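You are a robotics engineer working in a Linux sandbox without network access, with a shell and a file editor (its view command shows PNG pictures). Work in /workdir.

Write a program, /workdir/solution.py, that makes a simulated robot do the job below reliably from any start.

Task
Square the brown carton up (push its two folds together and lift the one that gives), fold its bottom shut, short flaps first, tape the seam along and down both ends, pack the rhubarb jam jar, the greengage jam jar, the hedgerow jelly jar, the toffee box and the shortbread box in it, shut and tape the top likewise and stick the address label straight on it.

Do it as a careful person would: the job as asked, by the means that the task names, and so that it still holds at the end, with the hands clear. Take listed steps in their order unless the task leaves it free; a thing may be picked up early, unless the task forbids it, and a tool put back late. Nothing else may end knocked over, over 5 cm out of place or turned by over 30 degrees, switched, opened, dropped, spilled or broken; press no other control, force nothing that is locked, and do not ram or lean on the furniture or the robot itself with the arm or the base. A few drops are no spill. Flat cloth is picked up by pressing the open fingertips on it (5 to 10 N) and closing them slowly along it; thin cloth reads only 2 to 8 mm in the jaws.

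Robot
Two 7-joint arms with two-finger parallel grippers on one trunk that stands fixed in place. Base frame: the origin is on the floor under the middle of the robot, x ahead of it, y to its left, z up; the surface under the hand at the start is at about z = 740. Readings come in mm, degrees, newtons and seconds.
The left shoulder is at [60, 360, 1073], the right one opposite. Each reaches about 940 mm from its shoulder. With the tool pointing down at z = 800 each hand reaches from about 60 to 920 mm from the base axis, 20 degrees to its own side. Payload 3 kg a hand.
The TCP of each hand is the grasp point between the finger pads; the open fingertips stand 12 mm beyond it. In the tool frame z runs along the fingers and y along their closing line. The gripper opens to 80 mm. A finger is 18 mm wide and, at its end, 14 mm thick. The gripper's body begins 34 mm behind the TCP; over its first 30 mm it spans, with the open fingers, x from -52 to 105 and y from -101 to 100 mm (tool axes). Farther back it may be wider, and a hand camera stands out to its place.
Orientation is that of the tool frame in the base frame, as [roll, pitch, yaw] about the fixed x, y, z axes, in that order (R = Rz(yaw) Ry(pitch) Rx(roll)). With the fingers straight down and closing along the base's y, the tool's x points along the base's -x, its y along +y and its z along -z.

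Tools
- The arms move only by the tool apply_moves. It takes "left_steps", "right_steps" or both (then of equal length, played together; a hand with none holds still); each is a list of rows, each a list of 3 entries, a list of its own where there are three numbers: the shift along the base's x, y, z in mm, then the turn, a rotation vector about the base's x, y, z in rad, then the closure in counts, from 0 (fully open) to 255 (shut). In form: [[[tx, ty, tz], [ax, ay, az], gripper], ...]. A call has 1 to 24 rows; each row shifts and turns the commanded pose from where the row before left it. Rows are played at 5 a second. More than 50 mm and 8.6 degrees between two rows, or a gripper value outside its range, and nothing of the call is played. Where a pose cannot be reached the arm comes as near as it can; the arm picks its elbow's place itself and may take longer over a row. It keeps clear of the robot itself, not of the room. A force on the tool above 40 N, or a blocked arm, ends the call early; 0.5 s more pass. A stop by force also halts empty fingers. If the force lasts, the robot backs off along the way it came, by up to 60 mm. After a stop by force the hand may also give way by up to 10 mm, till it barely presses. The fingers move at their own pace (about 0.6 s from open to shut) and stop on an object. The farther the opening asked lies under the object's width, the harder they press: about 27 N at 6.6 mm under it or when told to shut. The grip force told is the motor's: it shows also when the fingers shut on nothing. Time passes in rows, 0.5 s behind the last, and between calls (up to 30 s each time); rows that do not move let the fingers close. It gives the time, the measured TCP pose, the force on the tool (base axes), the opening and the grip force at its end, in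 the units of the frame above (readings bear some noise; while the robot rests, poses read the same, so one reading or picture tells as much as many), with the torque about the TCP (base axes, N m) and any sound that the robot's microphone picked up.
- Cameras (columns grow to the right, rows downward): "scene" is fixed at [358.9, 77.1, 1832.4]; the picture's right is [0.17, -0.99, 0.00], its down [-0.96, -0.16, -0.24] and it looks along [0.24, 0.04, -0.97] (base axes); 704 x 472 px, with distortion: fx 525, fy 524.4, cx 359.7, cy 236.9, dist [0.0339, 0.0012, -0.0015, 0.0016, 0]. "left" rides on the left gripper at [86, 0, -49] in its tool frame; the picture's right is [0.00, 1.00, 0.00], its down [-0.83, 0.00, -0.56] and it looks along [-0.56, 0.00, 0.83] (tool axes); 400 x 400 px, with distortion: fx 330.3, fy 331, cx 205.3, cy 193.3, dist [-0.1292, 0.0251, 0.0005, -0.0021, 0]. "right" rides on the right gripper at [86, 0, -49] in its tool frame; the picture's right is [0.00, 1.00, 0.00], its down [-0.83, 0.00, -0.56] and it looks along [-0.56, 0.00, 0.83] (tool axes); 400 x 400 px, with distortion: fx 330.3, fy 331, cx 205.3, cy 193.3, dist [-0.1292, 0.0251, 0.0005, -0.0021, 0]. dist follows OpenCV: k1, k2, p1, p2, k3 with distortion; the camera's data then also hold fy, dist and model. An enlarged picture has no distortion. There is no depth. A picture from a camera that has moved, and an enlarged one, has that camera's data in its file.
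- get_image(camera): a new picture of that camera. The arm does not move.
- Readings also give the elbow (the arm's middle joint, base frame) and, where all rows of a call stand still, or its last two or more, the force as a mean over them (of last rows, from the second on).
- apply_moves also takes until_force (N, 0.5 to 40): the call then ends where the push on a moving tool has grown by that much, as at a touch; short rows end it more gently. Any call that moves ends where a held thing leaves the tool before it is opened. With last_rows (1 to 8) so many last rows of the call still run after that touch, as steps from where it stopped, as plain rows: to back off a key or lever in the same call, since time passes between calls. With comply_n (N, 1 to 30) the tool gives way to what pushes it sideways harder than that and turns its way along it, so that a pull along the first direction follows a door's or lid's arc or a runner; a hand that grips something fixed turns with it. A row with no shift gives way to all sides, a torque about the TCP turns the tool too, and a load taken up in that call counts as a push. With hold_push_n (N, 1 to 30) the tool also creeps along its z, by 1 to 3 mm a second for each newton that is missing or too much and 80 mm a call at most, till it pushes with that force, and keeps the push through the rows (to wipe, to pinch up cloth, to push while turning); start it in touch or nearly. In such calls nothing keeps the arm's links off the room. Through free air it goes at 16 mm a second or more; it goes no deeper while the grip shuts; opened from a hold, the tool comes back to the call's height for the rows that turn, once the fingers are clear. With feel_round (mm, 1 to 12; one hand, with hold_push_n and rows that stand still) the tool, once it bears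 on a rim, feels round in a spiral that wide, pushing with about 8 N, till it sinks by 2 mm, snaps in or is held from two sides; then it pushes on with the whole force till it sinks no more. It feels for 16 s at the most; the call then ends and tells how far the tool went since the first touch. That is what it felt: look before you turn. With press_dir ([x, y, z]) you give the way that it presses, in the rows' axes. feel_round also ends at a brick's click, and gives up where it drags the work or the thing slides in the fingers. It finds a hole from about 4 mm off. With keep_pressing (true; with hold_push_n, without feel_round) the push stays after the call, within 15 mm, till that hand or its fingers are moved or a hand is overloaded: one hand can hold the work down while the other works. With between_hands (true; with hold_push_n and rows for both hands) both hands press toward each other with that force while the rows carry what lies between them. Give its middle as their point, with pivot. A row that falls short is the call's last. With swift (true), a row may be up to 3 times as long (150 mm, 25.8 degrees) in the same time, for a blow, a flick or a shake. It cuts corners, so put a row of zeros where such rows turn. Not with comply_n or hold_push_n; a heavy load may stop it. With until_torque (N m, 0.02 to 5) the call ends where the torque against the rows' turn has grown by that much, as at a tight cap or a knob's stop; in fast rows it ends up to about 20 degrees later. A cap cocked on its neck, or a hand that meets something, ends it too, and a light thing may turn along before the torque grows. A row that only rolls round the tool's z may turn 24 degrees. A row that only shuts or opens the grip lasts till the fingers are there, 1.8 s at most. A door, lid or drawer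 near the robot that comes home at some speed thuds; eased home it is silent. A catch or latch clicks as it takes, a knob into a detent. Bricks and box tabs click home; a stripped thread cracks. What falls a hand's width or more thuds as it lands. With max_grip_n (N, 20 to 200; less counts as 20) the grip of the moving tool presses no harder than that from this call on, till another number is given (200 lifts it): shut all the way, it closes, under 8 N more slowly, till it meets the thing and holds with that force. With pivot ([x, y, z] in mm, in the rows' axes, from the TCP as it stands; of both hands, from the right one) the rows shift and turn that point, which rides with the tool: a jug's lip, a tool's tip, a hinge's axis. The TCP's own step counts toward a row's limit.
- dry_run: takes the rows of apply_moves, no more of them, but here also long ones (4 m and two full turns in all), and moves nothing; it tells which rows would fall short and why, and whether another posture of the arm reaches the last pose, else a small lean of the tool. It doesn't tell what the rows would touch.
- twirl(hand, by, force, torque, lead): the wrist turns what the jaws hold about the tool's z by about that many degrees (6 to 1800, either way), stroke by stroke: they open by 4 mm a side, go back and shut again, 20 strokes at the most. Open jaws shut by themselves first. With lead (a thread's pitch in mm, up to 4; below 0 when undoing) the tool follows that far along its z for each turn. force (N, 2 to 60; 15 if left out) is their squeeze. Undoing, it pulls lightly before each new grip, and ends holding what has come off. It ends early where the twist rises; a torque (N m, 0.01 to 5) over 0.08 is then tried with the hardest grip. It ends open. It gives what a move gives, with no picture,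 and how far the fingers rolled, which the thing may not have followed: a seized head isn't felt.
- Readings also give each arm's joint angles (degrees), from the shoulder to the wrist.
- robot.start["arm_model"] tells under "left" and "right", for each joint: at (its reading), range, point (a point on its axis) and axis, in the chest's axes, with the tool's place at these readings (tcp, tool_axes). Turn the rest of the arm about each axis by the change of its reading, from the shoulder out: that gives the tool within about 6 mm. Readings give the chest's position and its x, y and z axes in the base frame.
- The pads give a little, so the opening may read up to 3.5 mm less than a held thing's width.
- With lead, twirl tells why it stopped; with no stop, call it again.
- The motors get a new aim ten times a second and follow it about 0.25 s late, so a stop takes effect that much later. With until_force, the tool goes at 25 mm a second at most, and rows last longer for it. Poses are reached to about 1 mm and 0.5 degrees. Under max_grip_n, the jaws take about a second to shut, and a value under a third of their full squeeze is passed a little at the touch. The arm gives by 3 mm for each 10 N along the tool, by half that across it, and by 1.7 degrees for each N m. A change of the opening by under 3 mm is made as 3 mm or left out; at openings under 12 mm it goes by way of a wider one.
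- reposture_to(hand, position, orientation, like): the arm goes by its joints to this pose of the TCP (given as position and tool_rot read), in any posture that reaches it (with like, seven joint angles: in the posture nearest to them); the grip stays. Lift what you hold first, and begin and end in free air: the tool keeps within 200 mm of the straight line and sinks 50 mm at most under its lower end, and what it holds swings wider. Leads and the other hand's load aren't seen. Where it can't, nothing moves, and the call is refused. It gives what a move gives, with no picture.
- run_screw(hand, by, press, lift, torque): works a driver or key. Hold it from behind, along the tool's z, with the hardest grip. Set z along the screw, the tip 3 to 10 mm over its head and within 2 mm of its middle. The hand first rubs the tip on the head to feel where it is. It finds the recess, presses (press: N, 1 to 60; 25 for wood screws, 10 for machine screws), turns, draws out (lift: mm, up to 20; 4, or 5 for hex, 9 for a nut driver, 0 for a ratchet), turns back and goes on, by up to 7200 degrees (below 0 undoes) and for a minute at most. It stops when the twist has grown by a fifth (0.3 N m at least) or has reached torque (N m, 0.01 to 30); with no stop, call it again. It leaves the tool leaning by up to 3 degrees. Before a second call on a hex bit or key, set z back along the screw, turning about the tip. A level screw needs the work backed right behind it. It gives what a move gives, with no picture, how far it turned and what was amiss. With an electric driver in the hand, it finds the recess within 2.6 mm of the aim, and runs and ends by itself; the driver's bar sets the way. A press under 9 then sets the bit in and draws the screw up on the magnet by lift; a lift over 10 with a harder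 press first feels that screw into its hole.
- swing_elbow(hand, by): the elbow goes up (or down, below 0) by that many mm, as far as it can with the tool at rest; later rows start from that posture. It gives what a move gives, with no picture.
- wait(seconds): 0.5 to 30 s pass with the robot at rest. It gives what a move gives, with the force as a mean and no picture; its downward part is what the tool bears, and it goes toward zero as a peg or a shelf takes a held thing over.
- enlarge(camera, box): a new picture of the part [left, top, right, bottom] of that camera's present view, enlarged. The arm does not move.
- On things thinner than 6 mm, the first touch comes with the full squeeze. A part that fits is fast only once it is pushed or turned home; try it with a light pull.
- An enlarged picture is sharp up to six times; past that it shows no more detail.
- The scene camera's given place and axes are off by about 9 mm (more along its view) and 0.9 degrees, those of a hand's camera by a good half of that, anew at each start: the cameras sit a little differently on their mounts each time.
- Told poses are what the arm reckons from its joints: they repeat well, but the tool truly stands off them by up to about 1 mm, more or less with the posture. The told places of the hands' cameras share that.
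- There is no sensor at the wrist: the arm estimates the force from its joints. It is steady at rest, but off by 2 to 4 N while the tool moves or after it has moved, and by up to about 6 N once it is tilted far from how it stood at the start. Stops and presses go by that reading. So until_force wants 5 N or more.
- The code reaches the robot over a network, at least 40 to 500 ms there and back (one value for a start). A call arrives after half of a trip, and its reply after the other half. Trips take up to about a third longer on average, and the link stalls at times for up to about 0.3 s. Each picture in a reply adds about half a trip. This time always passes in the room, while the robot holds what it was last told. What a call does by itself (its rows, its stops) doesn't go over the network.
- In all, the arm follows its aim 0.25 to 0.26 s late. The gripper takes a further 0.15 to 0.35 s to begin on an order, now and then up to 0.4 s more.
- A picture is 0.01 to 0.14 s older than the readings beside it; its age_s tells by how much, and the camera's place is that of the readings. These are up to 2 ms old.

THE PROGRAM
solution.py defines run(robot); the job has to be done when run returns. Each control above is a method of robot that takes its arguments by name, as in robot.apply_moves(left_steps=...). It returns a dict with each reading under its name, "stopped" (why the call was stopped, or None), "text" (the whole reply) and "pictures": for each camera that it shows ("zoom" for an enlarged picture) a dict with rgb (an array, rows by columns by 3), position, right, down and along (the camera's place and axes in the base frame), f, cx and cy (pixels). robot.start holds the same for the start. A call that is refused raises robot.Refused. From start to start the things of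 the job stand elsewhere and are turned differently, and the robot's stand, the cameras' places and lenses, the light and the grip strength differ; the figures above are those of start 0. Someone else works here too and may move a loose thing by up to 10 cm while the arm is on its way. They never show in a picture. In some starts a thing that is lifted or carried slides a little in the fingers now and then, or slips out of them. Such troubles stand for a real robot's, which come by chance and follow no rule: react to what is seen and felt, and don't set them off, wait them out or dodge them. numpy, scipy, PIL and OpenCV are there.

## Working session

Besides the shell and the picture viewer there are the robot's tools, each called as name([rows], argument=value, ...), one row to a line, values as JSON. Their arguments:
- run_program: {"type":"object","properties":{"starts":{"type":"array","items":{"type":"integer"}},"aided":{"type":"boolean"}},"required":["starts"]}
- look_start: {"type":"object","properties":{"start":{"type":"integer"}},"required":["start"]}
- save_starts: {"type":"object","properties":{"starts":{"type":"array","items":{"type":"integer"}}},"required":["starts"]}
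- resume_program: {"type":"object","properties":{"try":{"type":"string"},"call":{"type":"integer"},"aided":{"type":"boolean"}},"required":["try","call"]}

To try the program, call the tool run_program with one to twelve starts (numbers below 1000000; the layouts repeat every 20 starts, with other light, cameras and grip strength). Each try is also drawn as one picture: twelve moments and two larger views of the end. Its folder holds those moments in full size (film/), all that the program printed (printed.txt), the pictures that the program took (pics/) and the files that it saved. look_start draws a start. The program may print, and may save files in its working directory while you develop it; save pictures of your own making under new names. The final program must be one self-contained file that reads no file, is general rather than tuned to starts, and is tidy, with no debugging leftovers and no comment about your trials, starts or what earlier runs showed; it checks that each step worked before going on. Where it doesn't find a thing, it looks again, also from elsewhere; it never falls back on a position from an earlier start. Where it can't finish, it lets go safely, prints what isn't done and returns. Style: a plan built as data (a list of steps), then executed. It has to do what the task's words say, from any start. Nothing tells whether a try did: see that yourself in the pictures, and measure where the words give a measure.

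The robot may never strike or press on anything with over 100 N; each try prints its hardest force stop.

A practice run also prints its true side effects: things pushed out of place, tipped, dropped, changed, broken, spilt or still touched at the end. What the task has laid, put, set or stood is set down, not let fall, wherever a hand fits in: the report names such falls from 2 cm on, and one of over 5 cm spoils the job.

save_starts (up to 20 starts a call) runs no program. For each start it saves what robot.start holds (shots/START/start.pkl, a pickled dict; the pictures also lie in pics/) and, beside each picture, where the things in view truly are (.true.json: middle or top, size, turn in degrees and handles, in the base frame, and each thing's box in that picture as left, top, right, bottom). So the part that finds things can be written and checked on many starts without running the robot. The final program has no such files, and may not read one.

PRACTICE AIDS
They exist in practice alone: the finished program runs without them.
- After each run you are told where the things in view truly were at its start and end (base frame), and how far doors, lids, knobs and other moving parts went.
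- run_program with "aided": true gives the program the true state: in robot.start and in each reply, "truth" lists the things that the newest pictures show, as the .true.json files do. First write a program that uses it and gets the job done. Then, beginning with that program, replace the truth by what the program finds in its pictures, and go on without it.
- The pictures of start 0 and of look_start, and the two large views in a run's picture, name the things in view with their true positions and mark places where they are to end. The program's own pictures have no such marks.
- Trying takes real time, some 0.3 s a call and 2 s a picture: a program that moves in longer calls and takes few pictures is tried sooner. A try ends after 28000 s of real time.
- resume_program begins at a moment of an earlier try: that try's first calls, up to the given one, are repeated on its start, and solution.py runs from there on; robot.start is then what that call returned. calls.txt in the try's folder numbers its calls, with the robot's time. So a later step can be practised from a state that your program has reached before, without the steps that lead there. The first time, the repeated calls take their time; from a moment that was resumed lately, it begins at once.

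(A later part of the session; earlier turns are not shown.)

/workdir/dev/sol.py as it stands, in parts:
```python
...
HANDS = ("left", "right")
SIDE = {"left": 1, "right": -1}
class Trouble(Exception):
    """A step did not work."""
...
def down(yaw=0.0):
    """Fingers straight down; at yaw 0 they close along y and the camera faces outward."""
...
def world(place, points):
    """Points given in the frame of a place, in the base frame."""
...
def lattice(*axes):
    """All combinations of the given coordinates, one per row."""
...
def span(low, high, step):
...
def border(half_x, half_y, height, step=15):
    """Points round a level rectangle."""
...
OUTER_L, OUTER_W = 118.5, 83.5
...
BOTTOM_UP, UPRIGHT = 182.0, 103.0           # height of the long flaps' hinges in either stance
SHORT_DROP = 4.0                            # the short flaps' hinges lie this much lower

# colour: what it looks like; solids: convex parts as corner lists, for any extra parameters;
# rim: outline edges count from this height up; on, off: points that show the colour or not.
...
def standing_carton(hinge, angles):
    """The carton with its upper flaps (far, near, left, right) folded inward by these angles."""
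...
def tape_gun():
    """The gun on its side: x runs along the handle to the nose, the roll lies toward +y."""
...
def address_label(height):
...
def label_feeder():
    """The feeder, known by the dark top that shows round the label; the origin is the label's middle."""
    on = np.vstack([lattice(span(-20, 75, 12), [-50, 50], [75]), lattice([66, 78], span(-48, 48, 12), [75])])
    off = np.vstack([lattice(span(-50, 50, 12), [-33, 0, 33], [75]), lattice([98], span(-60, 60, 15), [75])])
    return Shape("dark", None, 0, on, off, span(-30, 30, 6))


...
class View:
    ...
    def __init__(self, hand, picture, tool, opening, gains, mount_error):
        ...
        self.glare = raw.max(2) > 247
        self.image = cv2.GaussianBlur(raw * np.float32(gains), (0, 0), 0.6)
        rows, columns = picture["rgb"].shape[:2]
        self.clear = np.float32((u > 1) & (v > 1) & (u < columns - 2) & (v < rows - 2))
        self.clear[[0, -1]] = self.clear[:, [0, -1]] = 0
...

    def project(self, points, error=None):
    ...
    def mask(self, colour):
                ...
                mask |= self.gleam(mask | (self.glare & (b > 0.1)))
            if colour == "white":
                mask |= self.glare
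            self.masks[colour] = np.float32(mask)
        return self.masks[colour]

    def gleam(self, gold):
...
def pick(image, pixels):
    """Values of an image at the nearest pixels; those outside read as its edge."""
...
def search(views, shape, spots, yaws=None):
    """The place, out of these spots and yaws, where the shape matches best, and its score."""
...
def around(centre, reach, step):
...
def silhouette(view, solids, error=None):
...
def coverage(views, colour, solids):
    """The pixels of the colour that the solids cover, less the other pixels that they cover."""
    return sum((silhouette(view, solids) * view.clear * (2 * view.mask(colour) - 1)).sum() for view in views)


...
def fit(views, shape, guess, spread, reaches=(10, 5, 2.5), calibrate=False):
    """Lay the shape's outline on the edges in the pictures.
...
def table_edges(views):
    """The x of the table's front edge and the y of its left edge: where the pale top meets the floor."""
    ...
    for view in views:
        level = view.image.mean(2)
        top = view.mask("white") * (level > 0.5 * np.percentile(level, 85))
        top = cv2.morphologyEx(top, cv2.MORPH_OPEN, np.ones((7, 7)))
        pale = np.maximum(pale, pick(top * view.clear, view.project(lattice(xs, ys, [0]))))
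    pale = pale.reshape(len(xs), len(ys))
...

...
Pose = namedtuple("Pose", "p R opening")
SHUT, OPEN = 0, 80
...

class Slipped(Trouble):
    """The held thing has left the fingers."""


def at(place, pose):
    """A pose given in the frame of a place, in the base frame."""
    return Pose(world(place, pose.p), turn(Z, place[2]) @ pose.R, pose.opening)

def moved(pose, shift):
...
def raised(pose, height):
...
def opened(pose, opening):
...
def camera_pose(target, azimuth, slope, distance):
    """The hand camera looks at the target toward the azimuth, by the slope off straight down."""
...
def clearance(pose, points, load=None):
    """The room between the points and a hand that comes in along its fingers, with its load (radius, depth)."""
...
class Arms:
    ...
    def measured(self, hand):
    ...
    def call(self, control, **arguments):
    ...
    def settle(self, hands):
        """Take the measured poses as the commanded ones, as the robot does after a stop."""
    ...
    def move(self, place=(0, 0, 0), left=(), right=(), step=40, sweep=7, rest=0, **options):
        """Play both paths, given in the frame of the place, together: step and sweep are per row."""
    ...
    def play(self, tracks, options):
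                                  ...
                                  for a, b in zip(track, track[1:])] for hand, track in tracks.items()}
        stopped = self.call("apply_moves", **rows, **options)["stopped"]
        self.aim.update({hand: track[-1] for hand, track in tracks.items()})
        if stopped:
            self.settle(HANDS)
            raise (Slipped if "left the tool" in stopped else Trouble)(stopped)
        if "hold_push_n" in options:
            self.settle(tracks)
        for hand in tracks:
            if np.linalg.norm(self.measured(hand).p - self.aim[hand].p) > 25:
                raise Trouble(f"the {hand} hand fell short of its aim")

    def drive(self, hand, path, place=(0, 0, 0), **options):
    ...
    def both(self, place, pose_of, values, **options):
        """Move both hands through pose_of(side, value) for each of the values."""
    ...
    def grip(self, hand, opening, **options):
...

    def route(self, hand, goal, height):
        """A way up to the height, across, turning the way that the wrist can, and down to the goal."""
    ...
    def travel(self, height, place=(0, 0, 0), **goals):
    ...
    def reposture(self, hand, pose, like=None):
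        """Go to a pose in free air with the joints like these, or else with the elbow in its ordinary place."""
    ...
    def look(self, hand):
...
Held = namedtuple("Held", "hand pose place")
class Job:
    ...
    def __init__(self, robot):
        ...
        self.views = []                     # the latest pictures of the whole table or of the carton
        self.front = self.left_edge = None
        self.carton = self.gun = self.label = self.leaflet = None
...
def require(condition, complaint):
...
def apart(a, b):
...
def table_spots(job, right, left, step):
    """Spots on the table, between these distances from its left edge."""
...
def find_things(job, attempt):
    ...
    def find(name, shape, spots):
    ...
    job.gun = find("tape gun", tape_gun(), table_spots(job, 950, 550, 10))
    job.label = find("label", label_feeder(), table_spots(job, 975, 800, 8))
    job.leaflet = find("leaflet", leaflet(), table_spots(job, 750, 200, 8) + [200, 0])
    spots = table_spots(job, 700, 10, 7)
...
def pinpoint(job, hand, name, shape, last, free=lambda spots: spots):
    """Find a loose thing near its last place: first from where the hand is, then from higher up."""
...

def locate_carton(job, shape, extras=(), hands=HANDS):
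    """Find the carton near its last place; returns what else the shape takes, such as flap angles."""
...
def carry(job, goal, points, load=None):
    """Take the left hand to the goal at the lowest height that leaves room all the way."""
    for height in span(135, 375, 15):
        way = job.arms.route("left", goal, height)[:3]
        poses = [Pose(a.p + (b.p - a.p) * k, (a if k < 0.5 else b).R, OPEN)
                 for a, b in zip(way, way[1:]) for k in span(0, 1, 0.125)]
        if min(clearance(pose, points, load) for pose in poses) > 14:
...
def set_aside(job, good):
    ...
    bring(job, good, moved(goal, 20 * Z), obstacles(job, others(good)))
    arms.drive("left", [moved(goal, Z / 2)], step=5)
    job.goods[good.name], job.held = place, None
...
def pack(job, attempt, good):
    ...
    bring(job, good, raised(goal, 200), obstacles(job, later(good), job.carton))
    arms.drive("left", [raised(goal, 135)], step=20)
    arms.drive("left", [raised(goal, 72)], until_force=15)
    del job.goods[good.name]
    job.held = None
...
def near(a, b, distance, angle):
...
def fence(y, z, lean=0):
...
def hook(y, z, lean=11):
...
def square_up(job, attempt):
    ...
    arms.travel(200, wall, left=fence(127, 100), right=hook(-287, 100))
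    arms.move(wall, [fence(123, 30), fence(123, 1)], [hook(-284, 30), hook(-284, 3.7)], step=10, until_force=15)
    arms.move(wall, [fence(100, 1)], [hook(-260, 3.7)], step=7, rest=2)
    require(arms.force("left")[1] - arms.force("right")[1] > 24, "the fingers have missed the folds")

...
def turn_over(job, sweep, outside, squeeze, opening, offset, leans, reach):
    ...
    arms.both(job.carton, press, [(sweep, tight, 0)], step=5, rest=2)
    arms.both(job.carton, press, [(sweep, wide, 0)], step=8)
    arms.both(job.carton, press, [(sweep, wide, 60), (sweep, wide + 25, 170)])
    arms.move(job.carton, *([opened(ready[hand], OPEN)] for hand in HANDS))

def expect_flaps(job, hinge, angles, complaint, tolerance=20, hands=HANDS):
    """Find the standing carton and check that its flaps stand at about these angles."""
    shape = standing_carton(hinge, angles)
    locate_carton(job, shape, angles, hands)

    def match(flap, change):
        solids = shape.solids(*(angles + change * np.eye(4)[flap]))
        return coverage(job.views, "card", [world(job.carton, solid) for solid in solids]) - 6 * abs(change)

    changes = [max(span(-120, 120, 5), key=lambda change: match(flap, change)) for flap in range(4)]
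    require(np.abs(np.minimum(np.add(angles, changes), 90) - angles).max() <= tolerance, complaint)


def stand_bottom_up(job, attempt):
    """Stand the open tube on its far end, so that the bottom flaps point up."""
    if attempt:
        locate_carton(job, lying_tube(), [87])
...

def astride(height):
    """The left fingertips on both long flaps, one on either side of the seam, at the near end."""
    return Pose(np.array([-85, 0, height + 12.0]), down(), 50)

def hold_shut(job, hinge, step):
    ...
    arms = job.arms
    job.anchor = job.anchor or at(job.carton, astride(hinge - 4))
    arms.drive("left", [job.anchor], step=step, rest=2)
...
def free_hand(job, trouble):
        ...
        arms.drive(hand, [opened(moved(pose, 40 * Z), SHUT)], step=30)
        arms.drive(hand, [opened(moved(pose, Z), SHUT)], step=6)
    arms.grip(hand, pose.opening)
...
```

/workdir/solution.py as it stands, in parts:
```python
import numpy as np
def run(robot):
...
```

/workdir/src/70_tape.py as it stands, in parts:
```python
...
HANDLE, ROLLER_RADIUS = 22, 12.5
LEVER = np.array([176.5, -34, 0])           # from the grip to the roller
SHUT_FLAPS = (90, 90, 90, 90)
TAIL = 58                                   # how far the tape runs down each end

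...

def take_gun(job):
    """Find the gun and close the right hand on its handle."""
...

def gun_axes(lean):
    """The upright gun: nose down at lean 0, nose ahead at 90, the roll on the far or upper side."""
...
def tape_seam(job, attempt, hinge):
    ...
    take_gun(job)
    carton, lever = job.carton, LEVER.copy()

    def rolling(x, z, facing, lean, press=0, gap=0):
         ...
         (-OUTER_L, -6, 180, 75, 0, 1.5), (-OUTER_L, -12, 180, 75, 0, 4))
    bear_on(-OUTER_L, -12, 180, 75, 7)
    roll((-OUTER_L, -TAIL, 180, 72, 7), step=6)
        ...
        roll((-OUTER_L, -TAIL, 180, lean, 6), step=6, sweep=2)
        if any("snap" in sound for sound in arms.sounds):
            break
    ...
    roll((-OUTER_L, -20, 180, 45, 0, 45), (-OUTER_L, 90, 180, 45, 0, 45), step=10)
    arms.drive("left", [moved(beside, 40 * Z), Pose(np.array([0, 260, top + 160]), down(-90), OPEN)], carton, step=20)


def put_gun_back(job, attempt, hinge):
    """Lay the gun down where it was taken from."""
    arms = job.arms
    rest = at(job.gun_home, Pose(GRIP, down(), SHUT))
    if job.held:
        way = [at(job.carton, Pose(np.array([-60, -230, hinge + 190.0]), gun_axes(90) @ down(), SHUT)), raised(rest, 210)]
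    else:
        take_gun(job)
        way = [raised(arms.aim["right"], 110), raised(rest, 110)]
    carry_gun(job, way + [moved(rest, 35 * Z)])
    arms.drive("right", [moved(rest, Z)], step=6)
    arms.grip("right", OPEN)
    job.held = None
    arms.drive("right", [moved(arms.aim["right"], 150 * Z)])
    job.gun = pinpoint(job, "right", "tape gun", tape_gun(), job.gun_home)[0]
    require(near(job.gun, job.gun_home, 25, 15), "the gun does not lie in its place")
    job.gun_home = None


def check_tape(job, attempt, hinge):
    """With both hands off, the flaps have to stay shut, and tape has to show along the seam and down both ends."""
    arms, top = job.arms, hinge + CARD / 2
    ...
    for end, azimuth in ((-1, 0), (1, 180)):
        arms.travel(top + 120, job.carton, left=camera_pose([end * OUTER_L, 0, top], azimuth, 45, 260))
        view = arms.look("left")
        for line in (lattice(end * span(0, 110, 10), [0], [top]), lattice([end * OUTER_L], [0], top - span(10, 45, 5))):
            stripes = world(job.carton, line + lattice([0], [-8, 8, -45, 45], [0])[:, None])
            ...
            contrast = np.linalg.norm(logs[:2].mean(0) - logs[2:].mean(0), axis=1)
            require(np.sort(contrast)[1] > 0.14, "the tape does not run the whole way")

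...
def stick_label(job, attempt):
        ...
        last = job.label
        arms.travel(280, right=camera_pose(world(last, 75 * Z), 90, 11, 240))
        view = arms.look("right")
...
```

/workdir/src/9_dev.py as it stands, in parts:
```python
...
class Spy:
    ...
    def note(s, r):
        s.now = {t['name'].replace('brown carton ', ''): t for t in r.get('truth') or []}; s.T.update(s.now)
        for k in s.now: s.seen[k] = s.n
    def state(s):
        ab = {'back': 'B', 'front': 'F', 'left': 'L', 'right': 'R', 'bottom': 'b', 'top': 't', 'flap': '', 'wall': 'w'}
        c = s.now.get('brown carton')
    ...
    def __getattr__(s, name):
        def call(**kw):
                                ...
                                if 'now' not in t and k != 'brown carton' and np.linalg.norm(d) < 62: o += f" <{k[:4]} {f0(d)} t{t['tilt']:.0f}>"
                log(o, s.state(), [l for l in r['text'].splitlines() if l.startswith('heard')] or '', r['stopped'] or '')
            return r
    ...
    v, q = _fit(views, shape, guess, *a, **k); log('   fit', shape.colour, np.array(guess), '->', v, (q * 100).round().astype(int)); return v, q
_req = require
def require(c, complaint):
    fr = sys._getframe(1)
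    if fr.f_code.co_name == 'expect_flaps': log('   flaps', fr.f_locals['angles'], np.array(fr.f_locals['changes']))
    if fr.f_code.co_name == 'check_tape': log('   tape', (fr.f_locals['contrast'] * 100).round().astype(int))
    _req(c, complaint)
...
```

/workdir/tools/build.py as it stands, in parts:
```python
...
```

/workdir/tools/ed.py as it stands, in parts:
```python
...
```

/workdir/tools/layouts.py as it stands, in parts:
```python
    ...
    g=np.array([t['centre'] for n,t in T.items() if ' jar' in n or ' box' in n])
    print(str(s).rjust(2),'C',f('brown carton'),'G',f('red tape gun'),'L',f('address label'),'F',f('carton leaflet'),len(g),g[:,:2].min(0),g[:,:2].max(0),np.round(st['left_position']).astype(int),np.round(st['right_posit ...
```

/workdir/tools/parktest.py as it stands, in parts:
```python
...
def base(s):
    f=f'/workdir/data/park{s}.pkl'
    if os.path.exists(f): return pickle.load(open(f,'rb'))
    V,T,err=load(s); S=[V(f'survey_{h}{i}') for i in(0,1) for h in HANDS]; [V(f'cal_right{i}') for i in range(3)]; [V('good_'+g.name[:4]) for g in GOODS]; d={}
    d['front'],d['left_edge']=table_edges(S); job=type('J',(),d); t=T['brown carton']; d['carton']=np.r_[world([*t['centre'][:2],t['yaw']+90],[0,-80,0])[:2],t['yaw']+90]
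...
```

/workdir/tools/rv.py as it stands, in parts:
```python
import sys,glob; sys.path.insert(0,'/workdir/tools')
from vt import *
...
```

```bash
cd /workdir
cat > /tmp/t.py <<'E'
import sys; sys.path.insert(0,'/workdir/tools')
from rv import *
for run,n,c,end in (('061_start0',220,(567.9,114.5,-.7),-1),('061_start0',223,(567.9,114.5,-.7),1),('061_start4',233,(544.1,109,-.9),-1)):
    v=rview(run,n)[0]; d=span(0,80,2); line=lattice([end*OUTER_L],[0],183.75-d)
    st=world(c,line+lattice([0],[-8,8,-45,45],[0])[:,None]); logs=np.log(pick(v.image,v.project(st))+4)
    k=np.linalg.norm(logs[:2].mean(0)-logs[2:].mean(0),axis=1); print(run,n,d[k>.15].max())
for s in range(20):
    V,T,err=load(s); S=[V(f'survey_{h}{i}') for i in(0,1) for h in HANDS]; d=pickle.load(open(f'/workdir/data/park{s}.pkl','rb'))
    l=T['address label']; lp=np.r_[l['centre'][:2],l['yaw']+90]; p,q=fit(S,address_label(75),d['label'],[15,15,6],(10,5,2.5))
    g=T.get('red tape gun'); gp=np.r_[g['centre'][:2],g['yaw']] if g else d['gun']
    print(s,(d['label']-lp).round(),(p-lp).round(),q.round(1),[round(clearance(at(gp,Pose(np.array([-37.,-16+dy,29]),down(),80)),world(lp,border(60,60,75,5)+[26,0,0]))) for dy in (0,25,50)])
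E
python3 /tmp/t.py
```

```text
061_start0 220 60.0
061_start0 223 62.0
061_start4 233 20.0
0 [-10.   3.   0.] [-0.  4. -0.] [0.  0.6 0.  1. ] [26, 26, 38]
1 [-8.  2.  6.] [-3.  4.  0.] [0.  0.9 0.  1. ] [5, 30, 55]
2 [ 0. -3.  6.] [ 4. -1. -0.] [0.  0.8 0.  1. ] [29, 31, 32]
3 [-4. -1.  0.] [-0. -0.  0.] [0. 1. 0. 1.] [47, 47, 47]
4 [-2.  9. -6.] [5. 1. 0.] [0. 1. 0. 1.] [30, 32, 33]
5 [-7. -8.  2.] [-1. -4. -0.] [0.  0.8 0.  0.7] [-2, -2, 21]
6 [ 2. -3.  0.] [ 2. -2.  0.] [0.  0.7 0.  0.5] [29, 31, 32]
7 [-4. -8.  1.] [-3. -6. -0.] [0.  0.8 0.  0.8] [-6, 19, 44]
8 [-13.   8.   0.] [-3. -1.  0.] [0.  1.  0.  0.9] [-12, 5, 30]
9 [-1. -9.  5.] [ 9. -7. -1.] [0.  0.9 0.  1. ] [38, 58, 78]
10 [ 2.  2. -3.] [ 6. -1.  0.] [0. 1. 0. 1.] [32, 32, 33]
11 [4. 3. 0.] [7. 1. 0.] [0.  0.8 0.  0.6] [29, 31, 32]
12 [ 2. -2.  6.] [ 9. -1.  1.] [0.  0.6 0.  1. ] [14, 15, 40]
13 [-6.  8. -5.] [-0. -4. -0.] [0.  1.  0.  0.7] [7, 32, 57]
14 [-9. 17. -4.] [-4.  3.  1.] [0. 1. 0. 1.] [38, 41, 51]
15 [-2. -1.  0.] [ 2. -0. -0.] [0. 1. 0. 1.] [30, 30, 41]
16 [ 6. 11.  0.] [ 7.  9. -0.] [0.  1.  0.  0.9] [-12, 10, 34]
17 [-9.  6.  0.] [-6.  5. -0.] [0. 1. 0. 1.] [-9, 14, 39]
18 [-7.  5.  1.] [-5.  3. -1.] [0.  0.7 0.  1. ] [-12, 0, 25]
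19 [-346.   74.  -10.] [-353.   57.  -25.] [0.  0.1 0.  0. ] [71, 71, 71]
```

```bash
cd /workdir && rm -f view/out.png; cat > /tmp/t.py <<'E'
import sys; sys.path.insert(0,'/workdir/tools')
from rv import *
for s in range(20):
    d=pickle.load(open(f'/workdir/data/park{s}.pkl','rb')); print(s,round(d['sc'],2),end='; ')
V,T,err=load(19); S=[V(f'survey_{h}{i}') for i in(0,1) for h in HANDS]; d=pickle.load(open(f'/workdir/data/park19.pkl','rb'))
print(d['label'],d['sc'],T['address label']['centre'],d['front'],d['left_edge'])
ims=[]
for v in S[1::2]: ims+=[raw(v),np.uint8(255*v.mask('dark')*(.5+.5*v.clear))[...,None].repeat(3,2)]
show(ims,2)
lp=np.r_[T['address label']['centre'][:2],0]
for v in S[1::2]: print(pick(v.image,v.project(world(lp,label_feeder().on)))[::4].round().tolist())
E
python3 /tmp/t.py
```

```text
0 0.92; 1 0.87; 2 0.95; 3 0.97; 4 0.64; 5 0.9; 6 0.98; 7 0.91; 8 0.77; 9 0.82; 10 0.97; 11 1.0; 12 0.85; 13 0.65; 14 0.61; 15 1.0; 16 0.96; 17 0.97; 18 0.91; 19 0.66; [ 289.9 -299.7  -12. ] 0.6555555555555556 [636.0, -374.0, 815.0] 256.0 548.0
[[74.0, 79.0, 86.0], [72.0, 78.0, 85.0], [71.0, 77.0, 85.0], [76.0, 81.0, 89.0], [196.0, 195.0, 196.0], [77.0, 80.0, 89.0], [78.0, 83.0, 91.0], [192.0, 191.0, 192.0], [201.0, 200.0, 202.0]]
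[[80.0, 84.0, 93.0], [79.0, 83.0, 92.0], [80.0, 85.0, 94.0], [82.0, 87.0, 95.0], [150.0, 148.0, 150.0], [89.0, 91.0, 100.0], [85.0, 90.0, 100.0], [209.0, 208.0, 209.0], [182.0, 183.0, 187.0]]
```

View /workdir/view/out.png

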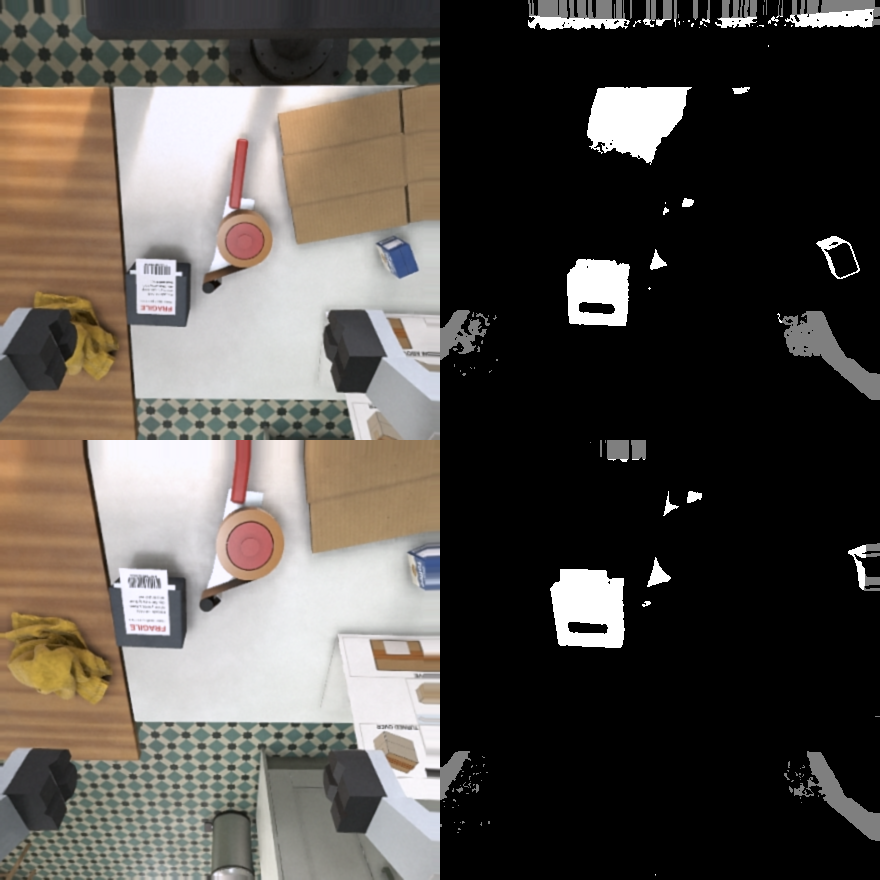

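```bash
cd /workdir && cat > /tmp/e2.py <<'E'
import sys; sys.path.insert(0,'/workdir/tools')
from ed import *
# vision
sub('30','''        self.image = cv2.GaussianBlur(raw * np.float32(gains), (0, 0), 0.6)
''','''        self.image = cv2.GaussianBlur(raw * np.float32(gains), (0, 0), 0.6)
        self.level = self.image.mean(2) / np.percentile(self.image.mean(2), 85)
''')
sub('30','''            if colour == "white":
                mask |= self.glare
''','''            if colour == "white":
                mask = mask & (self.level > 0.5) | self.glare
            if colour == "dark":
                mask &= self.level < 0.62
''')
sub('30','''        level = view.image.mean(2)
        top = view.mask("white") * (level > 0.5 * np.percentile(level, 85))
        top = cv2.morphologyEx(top, cv2.MORPH_OPEN, np.ones((7, 7)))
''','''        top = cv2.morphologyEx(view.mask("white"), cv2.MORPH_OPEN, np.ones((7, 7)))
''')
sub('30','''    """The pixels of the colour that the solids cover, less the other pixels that they cover."""
    return sum((silhouette(view, solids) * view.clear * (2 * view.mask(colour) - 1)).sum() for view in views)''',
'''    """The pixels of the colour that the solids cover, less the other ones; deep shadow does not count."""
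    return sum((silhouette(view, solids) * view.clear * (view.level > 0.25) * (2 * view.mask(colour) - 1)).sum()
               for view in views)''')
# arms
sub('40','''        stopped = self.call("apply_moves", **rows, **options)["stopped"]
        self.aim.update({hand: track[-1] for hand, track in tracks.items()})
        if stopped:
            self.settle(HANDS)
            raise (Slipped if "left the tool" in stopped else Trouble)(stopped)
        if "hold_push_n" in options:
            self.settle(tracks)
        for hand in tracks:
            if np.linalg.norm(self.measured(hand).p - self.aim[hand].p) > 25:
                raise Trouble(f"the {hand} hand fell short of its aim")
''','''        reply = self.call("apply_moves", **rows, **options)
        self.aim.update({hand: track[-1] for hand, track in tracks.items()})
        if reply["stopped"]:
            self.settle(HANDS)
            raise (Slipped if "left the tool" in reply["stopped"] else Trouble)(reply["stopped"])
        if "out of reach" in reply["text"]:
            self.settle(tracks)
            raise Trouble("a hand fell short of its aim")
''')
# find
sub('50','''    job.label = find("label", label_feeder(), table_spots(job, 975, 800, 8))
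''','''    guess = find("label", label_feeder(), table_spots(job, 975, 800, 8))
    job.label = fit(job.views, address_label(FEEDER), guess, [15, 15, 6])[0]
''')
cut('50','def locate_carton',None,'''def locate_carton(job, shape, extras=(), hands=HANDS, proper=lambda: True, complaint="the carton is not as it should be"):
    """Find the carton near its last place, from more sides till it looks proper; returns the shape's extras."""
    arms, job.views = job.arms, []
    target = world(job.carton, Z * np.vstack(shape.solids())[:, 2].max() / 2)
    spread = [15, 15, 6] + [12] * len(extras)
    arms.move(**{hand: [raised(arms.aim[hand], 2 * target[2] + 110)] for hand in hands})
    for azimuth in (65, 105, 35):
        for hand in hands:
            arms.reposture(hand, camera_pose(target, -SIDE[hand] * azimuth, 44, 480))
            arms.grip(hand, OPEN)
            job.views.append(arms.look(hand))
        if len(job.views) > 1:
            guesses = [job.carton, search(job.views, shape, around(job.carton, 112, 8), job.carton[2] + shape.yaws)[0]]
            values, quality = max((fit(job.views, shape, [*guess, *extras], spread, (16, 10, 5, 2.5))
                                   for guess in guesses), key=lambda result: result[1].mean())
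            if quality.mean() > 0.25 + 0.12 * len(hands):
                job.carton = values[:3]
                if proper():
                    return values[3:]
    raise Trouble(complaint)


''')
sub('20','''SHORT_DROP = 4.0                            # the short flaps' hinges lie this much lower
''','''SHORT_DROP = 4.0                            # the short flaps' hinges lie this much lower
FEEDER = 75.0                               # height of the label's feeder
''')
sub('20','''    on = np.vstack([lattice(span(-20, 75, 12), [-50, 50], [75]), lattice([66, 78], span(-48, 48, 12), [75])])
    off = np.vstack([lattice(span(-50, 50, 12), [-33, 0, 33], [75]), lattice([98], span(-60, 60, 15), [75])])''',
'''    on = np.vstack([lattice(span(-20, 75, 12), [-50, 50], [FEEDER]), lattice([66, 78], span(-48, 48, 12), [FEEDER])])
    off = np.vstack([lattice(span(-50, 50, 12), [-33, 0, 33], [FEEDER]), lattice([98], span(-60, 60, 15), [FEEDER])])''')
# carton
cut('60','    shape = standing_carton(hinge, angles)\n','def stand_bottom_up','''    shape = standing_carton(hinge, angles)

    def match(flap, change):
        solids = shape.solids(*(angles + change * np.eye(4)[flap]))
        return coverage(job.views, "card", [world(job.carton, solid) for solid in solids]) - 6 * abs(change)

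    def proper():
        changes = [max(span(-120, 120, 5), key=lambda change: match(flap, change)) for flap in range(4)]
        return np.abs(np.minimum(np.add(angles, changes), 90) - angles).max() <= tolerance

    locate_carton(job, shape, angles, hands, proper, complaint)


''')
sub('60','''    arms.move(wall, [fence(123, 30), fence(123, 1)], [hook(-284, 30), hook(-284, 3.7)], step=10, until_force=15)
    arms.move(wall, [fence(100, 1)], [hook(-260, 3.7)], step=7, rest=2)
''','''    arms.move(wall, [fence(123, 30), fence(123, 3.5)], [hook(-284, 30), hook(-284, 6.2)], step=10, until_force=15)
    arms.move(wall, [fence(123, 1), fence(100, 1)], [hook(-284, 3.7), hook(-260, 3.7)], step=7, rest=2)
''')
sub('60','''    arms.both(job.carton, press, [(sweep, wide, 0)], step=8)
    arms.both(job.carton, press, [(sweep, wide, 60), (sweep, wide + 25, 170)])
''','''    arms.both(job.carton, press, [(sweep, outside + 4, 0), (sweep, outside + 6, 20)], step=8)
    arms.both(job.carton, press, [(sweep, wide, 60), (sweep, wide + 25, 170)])
''')
sub('60','''def astride(height):
    """The left fingertips on both long flaps, one on either side of the seam, at the near end."""
    return Pose(np.array([-85, 0, height + 12.0]), down(), 50)''','''def astride(height, x=-85, opening=50):
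    """The left fingertips on both long flaps, one on either side of the seam."""
    return Pose(np.array([x, 0, height + 12.0]), down(), opening)''')
sub('60','at(job.carton, astride(hinge - 4))','at(job.carton, astride(hinge - 5.5))')
# tape
sub('70','LEVER = np.array([176.5, -34, 0])','LEVER = np.array([180.0, -34, 0])')
sub('70','TAIL = 58                                   # how far the tape runs down each end','TAILS = {BOTTOM_UP: 54, UPRIGHT: 47}        # how far the tape runs down each end')
cut('70','def take_gun','def gun_axes','''def off_the_feeder(job, place):
    """The nearest place for the gun at which the wide hand that takes it clears the label's feeder."""
    feeder = world(job.label, border(60, 60, FEEDER, 10) + 26 * X)
    places = [place + [0, shift, 0] for shift in span(0, 90, 5)]
    return next((one for one in places if clearance(at(one, Pose(GRIP, down(), OPEN)), feeder) > 12), place)


def grip_handle(job, height):
    """Close the right hand on the gun's handle, this much higher than for carrying it."""
    arms, grasp = job.arms, at(job.gun, Pose(GRIP + height * Z, down(), OPEN))
    try:
        arms.drive("right", [raised(grasp, 75)])
        arms.drive("right", [grasp], until_force=20)
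        require(abs(arms.grip("right", SHUT) - HANDLE) < 3, "the gun's handle is not between the fingers")
    except Trouble:
        arms.drive("right", [opened(arms.aim["right"], OPEN), raised(grasp, 180)], step=20)
        raise
    if job.gun_home is None:
        job.gun_home = job.gun.copy()
    return grasp


def slide_gun(job, place):
    """Draw the gun over the table by the upper edge of its handle, with the hand above the feeder."""
    if apart(place, job.gun) > 1:
        grip_handle(job, 17)
        job.arms.drive("right", [Pose(GRIP + 17 * Z, down(), SHUT)], place, step=10)
        job.arms.grip("right", OPEN)
        job.gun = place.copy()


def take_gun(job):
    """Find the gun and close the right hand on its handle."""
    for _ in range(4):
        last = job.gun
        job.arms.travel(220, last, right=Pose(GRIP + 150 * Z, down(), OPEN))
        job.gun = pinpoint(job, "right", "tape gun", tape_gun(), last)[0]
        if near(job.gun, last, 20, 12):
            break
    slide_gun(job, off_the_feeder(job, job.gun))
    job.held = Held("right", grip_handle(job, 0), job.gun)


''')
sub('70','''    carton, lever = job.carton, LEVER.copy()
''','''    carton, lever, tail = job.carton, LEVER.copy(), TAILS[hinge]
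''')
s=open('/workdir/src/70_tape.py').read().replace('-TAIL,','-tail,'); open('/workdir/src/70_tape.py','w').write(s)
sub('70','''    bear_on(OUTER_L, -tail, 0, -5, 6)
    roll((OUTER_L, -8, 0, -5, 6), step=6)''','''    bear_on(OUTER_L, -tail, 0, -5, 8)
    roll((OUTER_L, -8, 0, -5, 7), step=6)''')
cut('70','    bear_on(-OUTER_L, -12, 180, 75, 7)','        if any("snap"','''    arms.drive("left", [moved(beside, 35 * Z), astride(top + 40, 45, 70), astride(top + 4, 45, 70)], carton, step=20)
    arms.drive("left", [astride(top - 10, 45, 70)], carton, step=3, rest=2)
    bear_on(-OUTER_L, -12, 180, 75, 11)
    roll((-OUTER_L, -tail, 180, 72, 11), step=6)
    arms.sounds.clear()
    for lean in (42, 36, 30):
        roll((-OUTER_L, -tail, 180, lean, 7), step=6, sweep=2)
''')
sub('70','''    arms.drive("left", [moved(beside, 40 * Z), Pose(np.array([0, 260, top + 160]), down(-90), OPEN)], carton, step=20)''',
'''    arms.drive("left", [astride(top + 50, 45, 70), Pose(np.array([0, 260, top + 160]), down(-45), OPEN)], carton, step=20)''')
cut('70','def put_gun_back','def check_tape','''def put_gun_back(job, attempt, hinge):
    """Lay the gun down where it was taken from."""
    arms, place = job.arms, off_the_feeder(job, job.gun_home)
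    rest = at(place, Pose(GRIP, down(), SHUT))
    if job.held:
        way = [at(job.carton, Pose(np.array([-60, -230, hinge + 190.0]), gun_axes(90) @ down(), SHUT)), raised(rest, 210)]
    else:
        take_gun(job)
        way = [raised(opened(arms.aim["right"], SHUT), 130), raised(rest, 130)]
    carry_gun(job, way + [moved(rest, 35 * Z)])
    arms.drive("right", [moved(rest, Z)], step=6)
    job.gun, job.held = place, None
    arms.grip("right", OPEN)
    slide_gun(job, job.gun_home)
    arms.drive("right", [raised(arms.aim["right"], 180)])
    job.gun = pinpoint(job, "right", "tape gun", tape_gun(), job.gun_home)[0]
    require(near(job.gun, job.gun_home, 25, 15), "the gun does not lie in its place")
    job.gun_home = None


''')
sub('70','camera_pose([end * OUTER_L, 0, top], azimuth, 45, 260)','camera_pose([end * OUTER_L, 0, top], azimuth, 36, 220)')
sub('70','top - span(10, 45, 5)','top - span(10, 40, 5)')
sub('70','np.sort(contrast)[1] > 0.14','np.sort(contrast)[1] > 0.09')
sub('70','world(last, 75 * Z)','world(last, FEEDER * Z)')
sub('70','address_label(75)','address_label(FEEDER)')
# dev logger
sub('9_','''    if fr.f_code.co_name == 'expect_flaps': log('   flaps', fr.f_locals['angles'], np.array(fr.f_locals['changes']))
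''','')
sub('9_','''_req = require
''','''_loc = locate_carton
def locate_carton(job, shape, extras=(), hands=HANDS, proper=None, complaint='the carton is not as it should be'):
    def spy():
        if not proper: return True
        def prof(f, e, a):
            if e == 'return' and f.f_code.co_name == 'proper': log('   flaps', extras, np.array(f.f_locals['changes']))
        sys.setprofile(prof)
        try: return proper()
        finally: sys.setprofile(None)
    return _loc(job, shape, extras, hands, spy, complaint)
_req = require
''')
sub('9_','''                log(o, s.state(), [l for l in r['text'].splitlines() if l.startswith('heard')] or '', r['stopped'] or '')''',
'''                log(o, s.state(), [l for l in r['text'].splitlines() if not l.startswith(('left_', 'right_', 'chest', 'truth', 'clock', 'pictures', 'stopped', 'left joints', 'right joints'))] or '', r['stopped'] or '')''')
sub('9_','''        s.now = {t['name'].replace('brown carton ', ''): t for t in r.get('truth') or []}; s.T.update(s.now)''',
'''        s.now = {t['name'].replace('brown carton ', ''): t for t in r.get('truth') or []}
        for k, t in s.now.items():
            if 'centre' in t and 'now' not in t and k != 'brown carton' and k in s.T and min(r.get(h + '_grasp_force', 0) * -1 for h in HANDS) > -8 and np.linalg.norm(np.subtract(t['centre'], s.T[k]['centre'])) > 6: log('   moved', k, f0(s.T[k]['centre']), '->', f0(t['centre']), 't%.0f' % t['tilt'], 'seen', s.seen[k])
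        s.T.update(s.now)''')
E
python3 /tmp/e2.py && python3 tools/build.py tries=2 && timeout 300 python3 -u tools/smoke.py | tail -3; cat tools/smoke.py | head -30; cat > /tmp/t.py <<'E'
import sys; sys.path.insert(0,'/workdir/tools')
from rv import *
for s in range(20):
    V,T,err=load(s); S=[V(f'survey_{h}{i}') for i in(0,1) for h in HANDS]; d=pickle.load(open(f'/workdir/data/park{s}.pkl','rb'))
    job=type('J',(),d); e=table_edges(S); g,sc=search(S,label_feeder(),table_spots(job,975,800,8))
    l=T['address label']; lp=np.r_[l['centre'][:2],l['yaw']+90]; p,q=fit(S,address_label(75),g,[15,15,6])
    print(s,np.subtract(e,(d['front'],d['left_edge'])),round(sc,2),(g-lp).round(),(p-lp).round(),q.round(1)[1::2])
E
python3 /tmp/t.py
```

```text
smoke ok
import sys,os,runpy,pickle; sys.path.insert(0,'/workdir/tools'); os.makedirs('/tmp/smoke',exist_ok=True); os.chdir('/tmp/smoke')
import mock
m=mock.Mock(); m.start['clock']=0; rd=m.read
def read():
    r=rd(); r.update(clock=0,**{h+k:v for h in('left','right') for k,v in(('_joint angles',[0]),('_grasp_force',0))}); return r
m.read=read
def gi(camera): print('smoke ok'); os._exit(0)
m.get_image=gi
runpy.run_path('/workdir/solution.py')['run'](m)
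0 [0. 0.] 0.91 [-10.   3.   6.] [-0.  4. -0.] [0.6 1. ]
1 [0. 0.] 0.96 [0. 2. 0.] [-3.  4.  0.] [0.9 1. ]
2 [0. 0.] 1.0 [0. 5. 0.] [ 4. -1. -0.] [0.8 1. ]
3 [0. 0.] 0.98 [-4. -1.  0.] [-0. -0.  0.] [1. 1.]
4 [0. 0.] 1.0 [6. 1. 0.] [5. 1. 0.] [1. 1.]
5 [0. 0.] 0.99 [ 1. -8.  2.] [-1. -4. -0.] [0.8 0.7]
6 [0. 0.] 1.0 [ 2. -3.  0.] [ 2. -2.  0.] [0.7 0.5]
7 [0. 0.] 1.0 [-4. -0.  1.] [-3. -6. -0.] [0.8 0.8]
8 [0. 0.] 1.0 [-5. -0.  0.] [-3. -1.  0.] [1.  0.9]
9 [0. 0.] 1.0 [ 7. -1. -1.] [ 9. -7. -1.] [0.9 1. ]
10 [0. 0.] 1.0 [2. 2. 3.] [ 6. -1.  0.] [1. 1.]
11 [0. 0.] 0.94 [4. 3. 6.] [7. 1. 1.] [0.8 0.6]
12 [0. 0.] 0.94 [2. 6. 0.] [ 9. -1.  1.] [0.6 1. ]
13 [0. 0.] 0.99 [ 2. -0.  1.] [-0. -4. -0.] [1.  0.7]
14 [0. 0.] 0.97 [-1.  1.  2.] [-4.  3.  1.] [1. 1.]
15 [0. 0.] 0.99 [-2. -1.  0.] [ 2. -0. -0.] [1. 1.]
16 [0. 0.] 0.97 [ 6. 11.  0.] [ 7.  9. -0.] [1.  0.9]
17 [0. 0.] 0.99 [-9.  6.  0.] [-6.  5. -0.] [1. 1.]
18 [0. 0.] 1.0 [-7.  5.  1.] [-5.  3. -1.] [0.7 1. ]
19 [0. 0.] 0.98 [-11.   3.   2.] [-6.  0. -0.] [0.9 1. ]
```

```bash
cd /workdir && cat > /tmp/e3.py <<'E'
import sys; sys.path.insert(0,'/workdir/tools')
from ed import *
sub('40','''class Slipped(Trouble):
    """The held thing has left the fingers."""
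''','''class Slipped(Trouble):
    """The held thing has left the fingers."""


class Touched(Trouble):
    """A guarded move has met something."""
''')
sub('40','''            raise (Slipped if "left the tool" in reply["stopped"] else Trouble)(reply["stopped"])''',
'''            reason = reply["stopped"].split(";")[0]
            raise (Slipped if "left the tool" in reason else Touched if "as was asked" in reason else Trouble)(reason)''')
sub('40','''    def route(self''','''    def set_down(self, hand, pose):
        """Lower a held thing to the pose, or till it meets the table if it has slid in the fingers."""
        with contextlib.suppress(Touched):
            self.drive(hand, [opened(pose, SHUT)], until_force=10)

    def route(self''')
sub('55','''    arms.drive("left", [moved(goal, Z / 2)], step=5)''','''    arms.set_down("left", moved(goal, Z / 2))''')
sub('55','''    for height in span(135, 375, 15):''','''    for height in span(80 if load else 140, 380, 15):''')
sub('55','''                 for a, b in zip(way, way[1:]) for k in span(0, 1, 0.125)]''','''                 for a, b in zip(way, way[1:]) for k in span(0, 1, 1 / 16)]''')
sub('55','''    arms.drive("left", [raised(goal, 135)], step=20)
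    arms.drive("left", [raised(goal, 72)], until_force=15)
''','''    with contextlib.suppress(Slipped):
        arms.drive("left", [raised(goal, 135)], step=20)
        arms.drive("left", [raised(goal, 72)], until_force=15)
''')
sub('70','''    arms.drive("right", [moved(rest, Z)], step=6)''','''    arms.set_down("right", moved(rest, Z))''')
sub('80','''        arms.drive(hand, [opened(moved(pose, Z), SHUT)], step=6)''','''        arms.set_down(hand, moved(pose, Z))''')
E
python3 /tmp/e3.py && python3 tools/build.py tries=2 && timeout 300 python3 -u tools/smoke.py | tail -3; grep -h -o -E "<(rhub|gree|hedg|toff|shor) [-0-9]+,[-0-9]+,[-0-9]+ t[0-9]+>" runs/05*/log.txt runs/06*/log.txt | awk -F'[ ,>]' '{print $4, $5}' | sort | uniq -c | tr '\n' ';'; sed -n 4p tools/mock.py | cut -c1-600
```

```text
smoke ok
     12 20 t0;      6 21 t0;      4 21 t1;     16 22 t0;      1 22 t1;     43 23 t0;      3 23 t1;     88 24 t0;      3 24 t1;     17 25 t0;      3 25 t1;      3 26 t0;      5 26 t1;      1 43 t0;sol=types.ModuleType('sol'); sys.modules['sol']=sol; exec(compile(re.sub(r'if last - height < 2','height = 11.5\n            if gap < 0',open('/workdir/dev/sol.py').read().replace('- HANDLE) > 3','- HANDLE) > 99')),'/workdir/dev/sol.py','exec'),sol.__dict__)
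```

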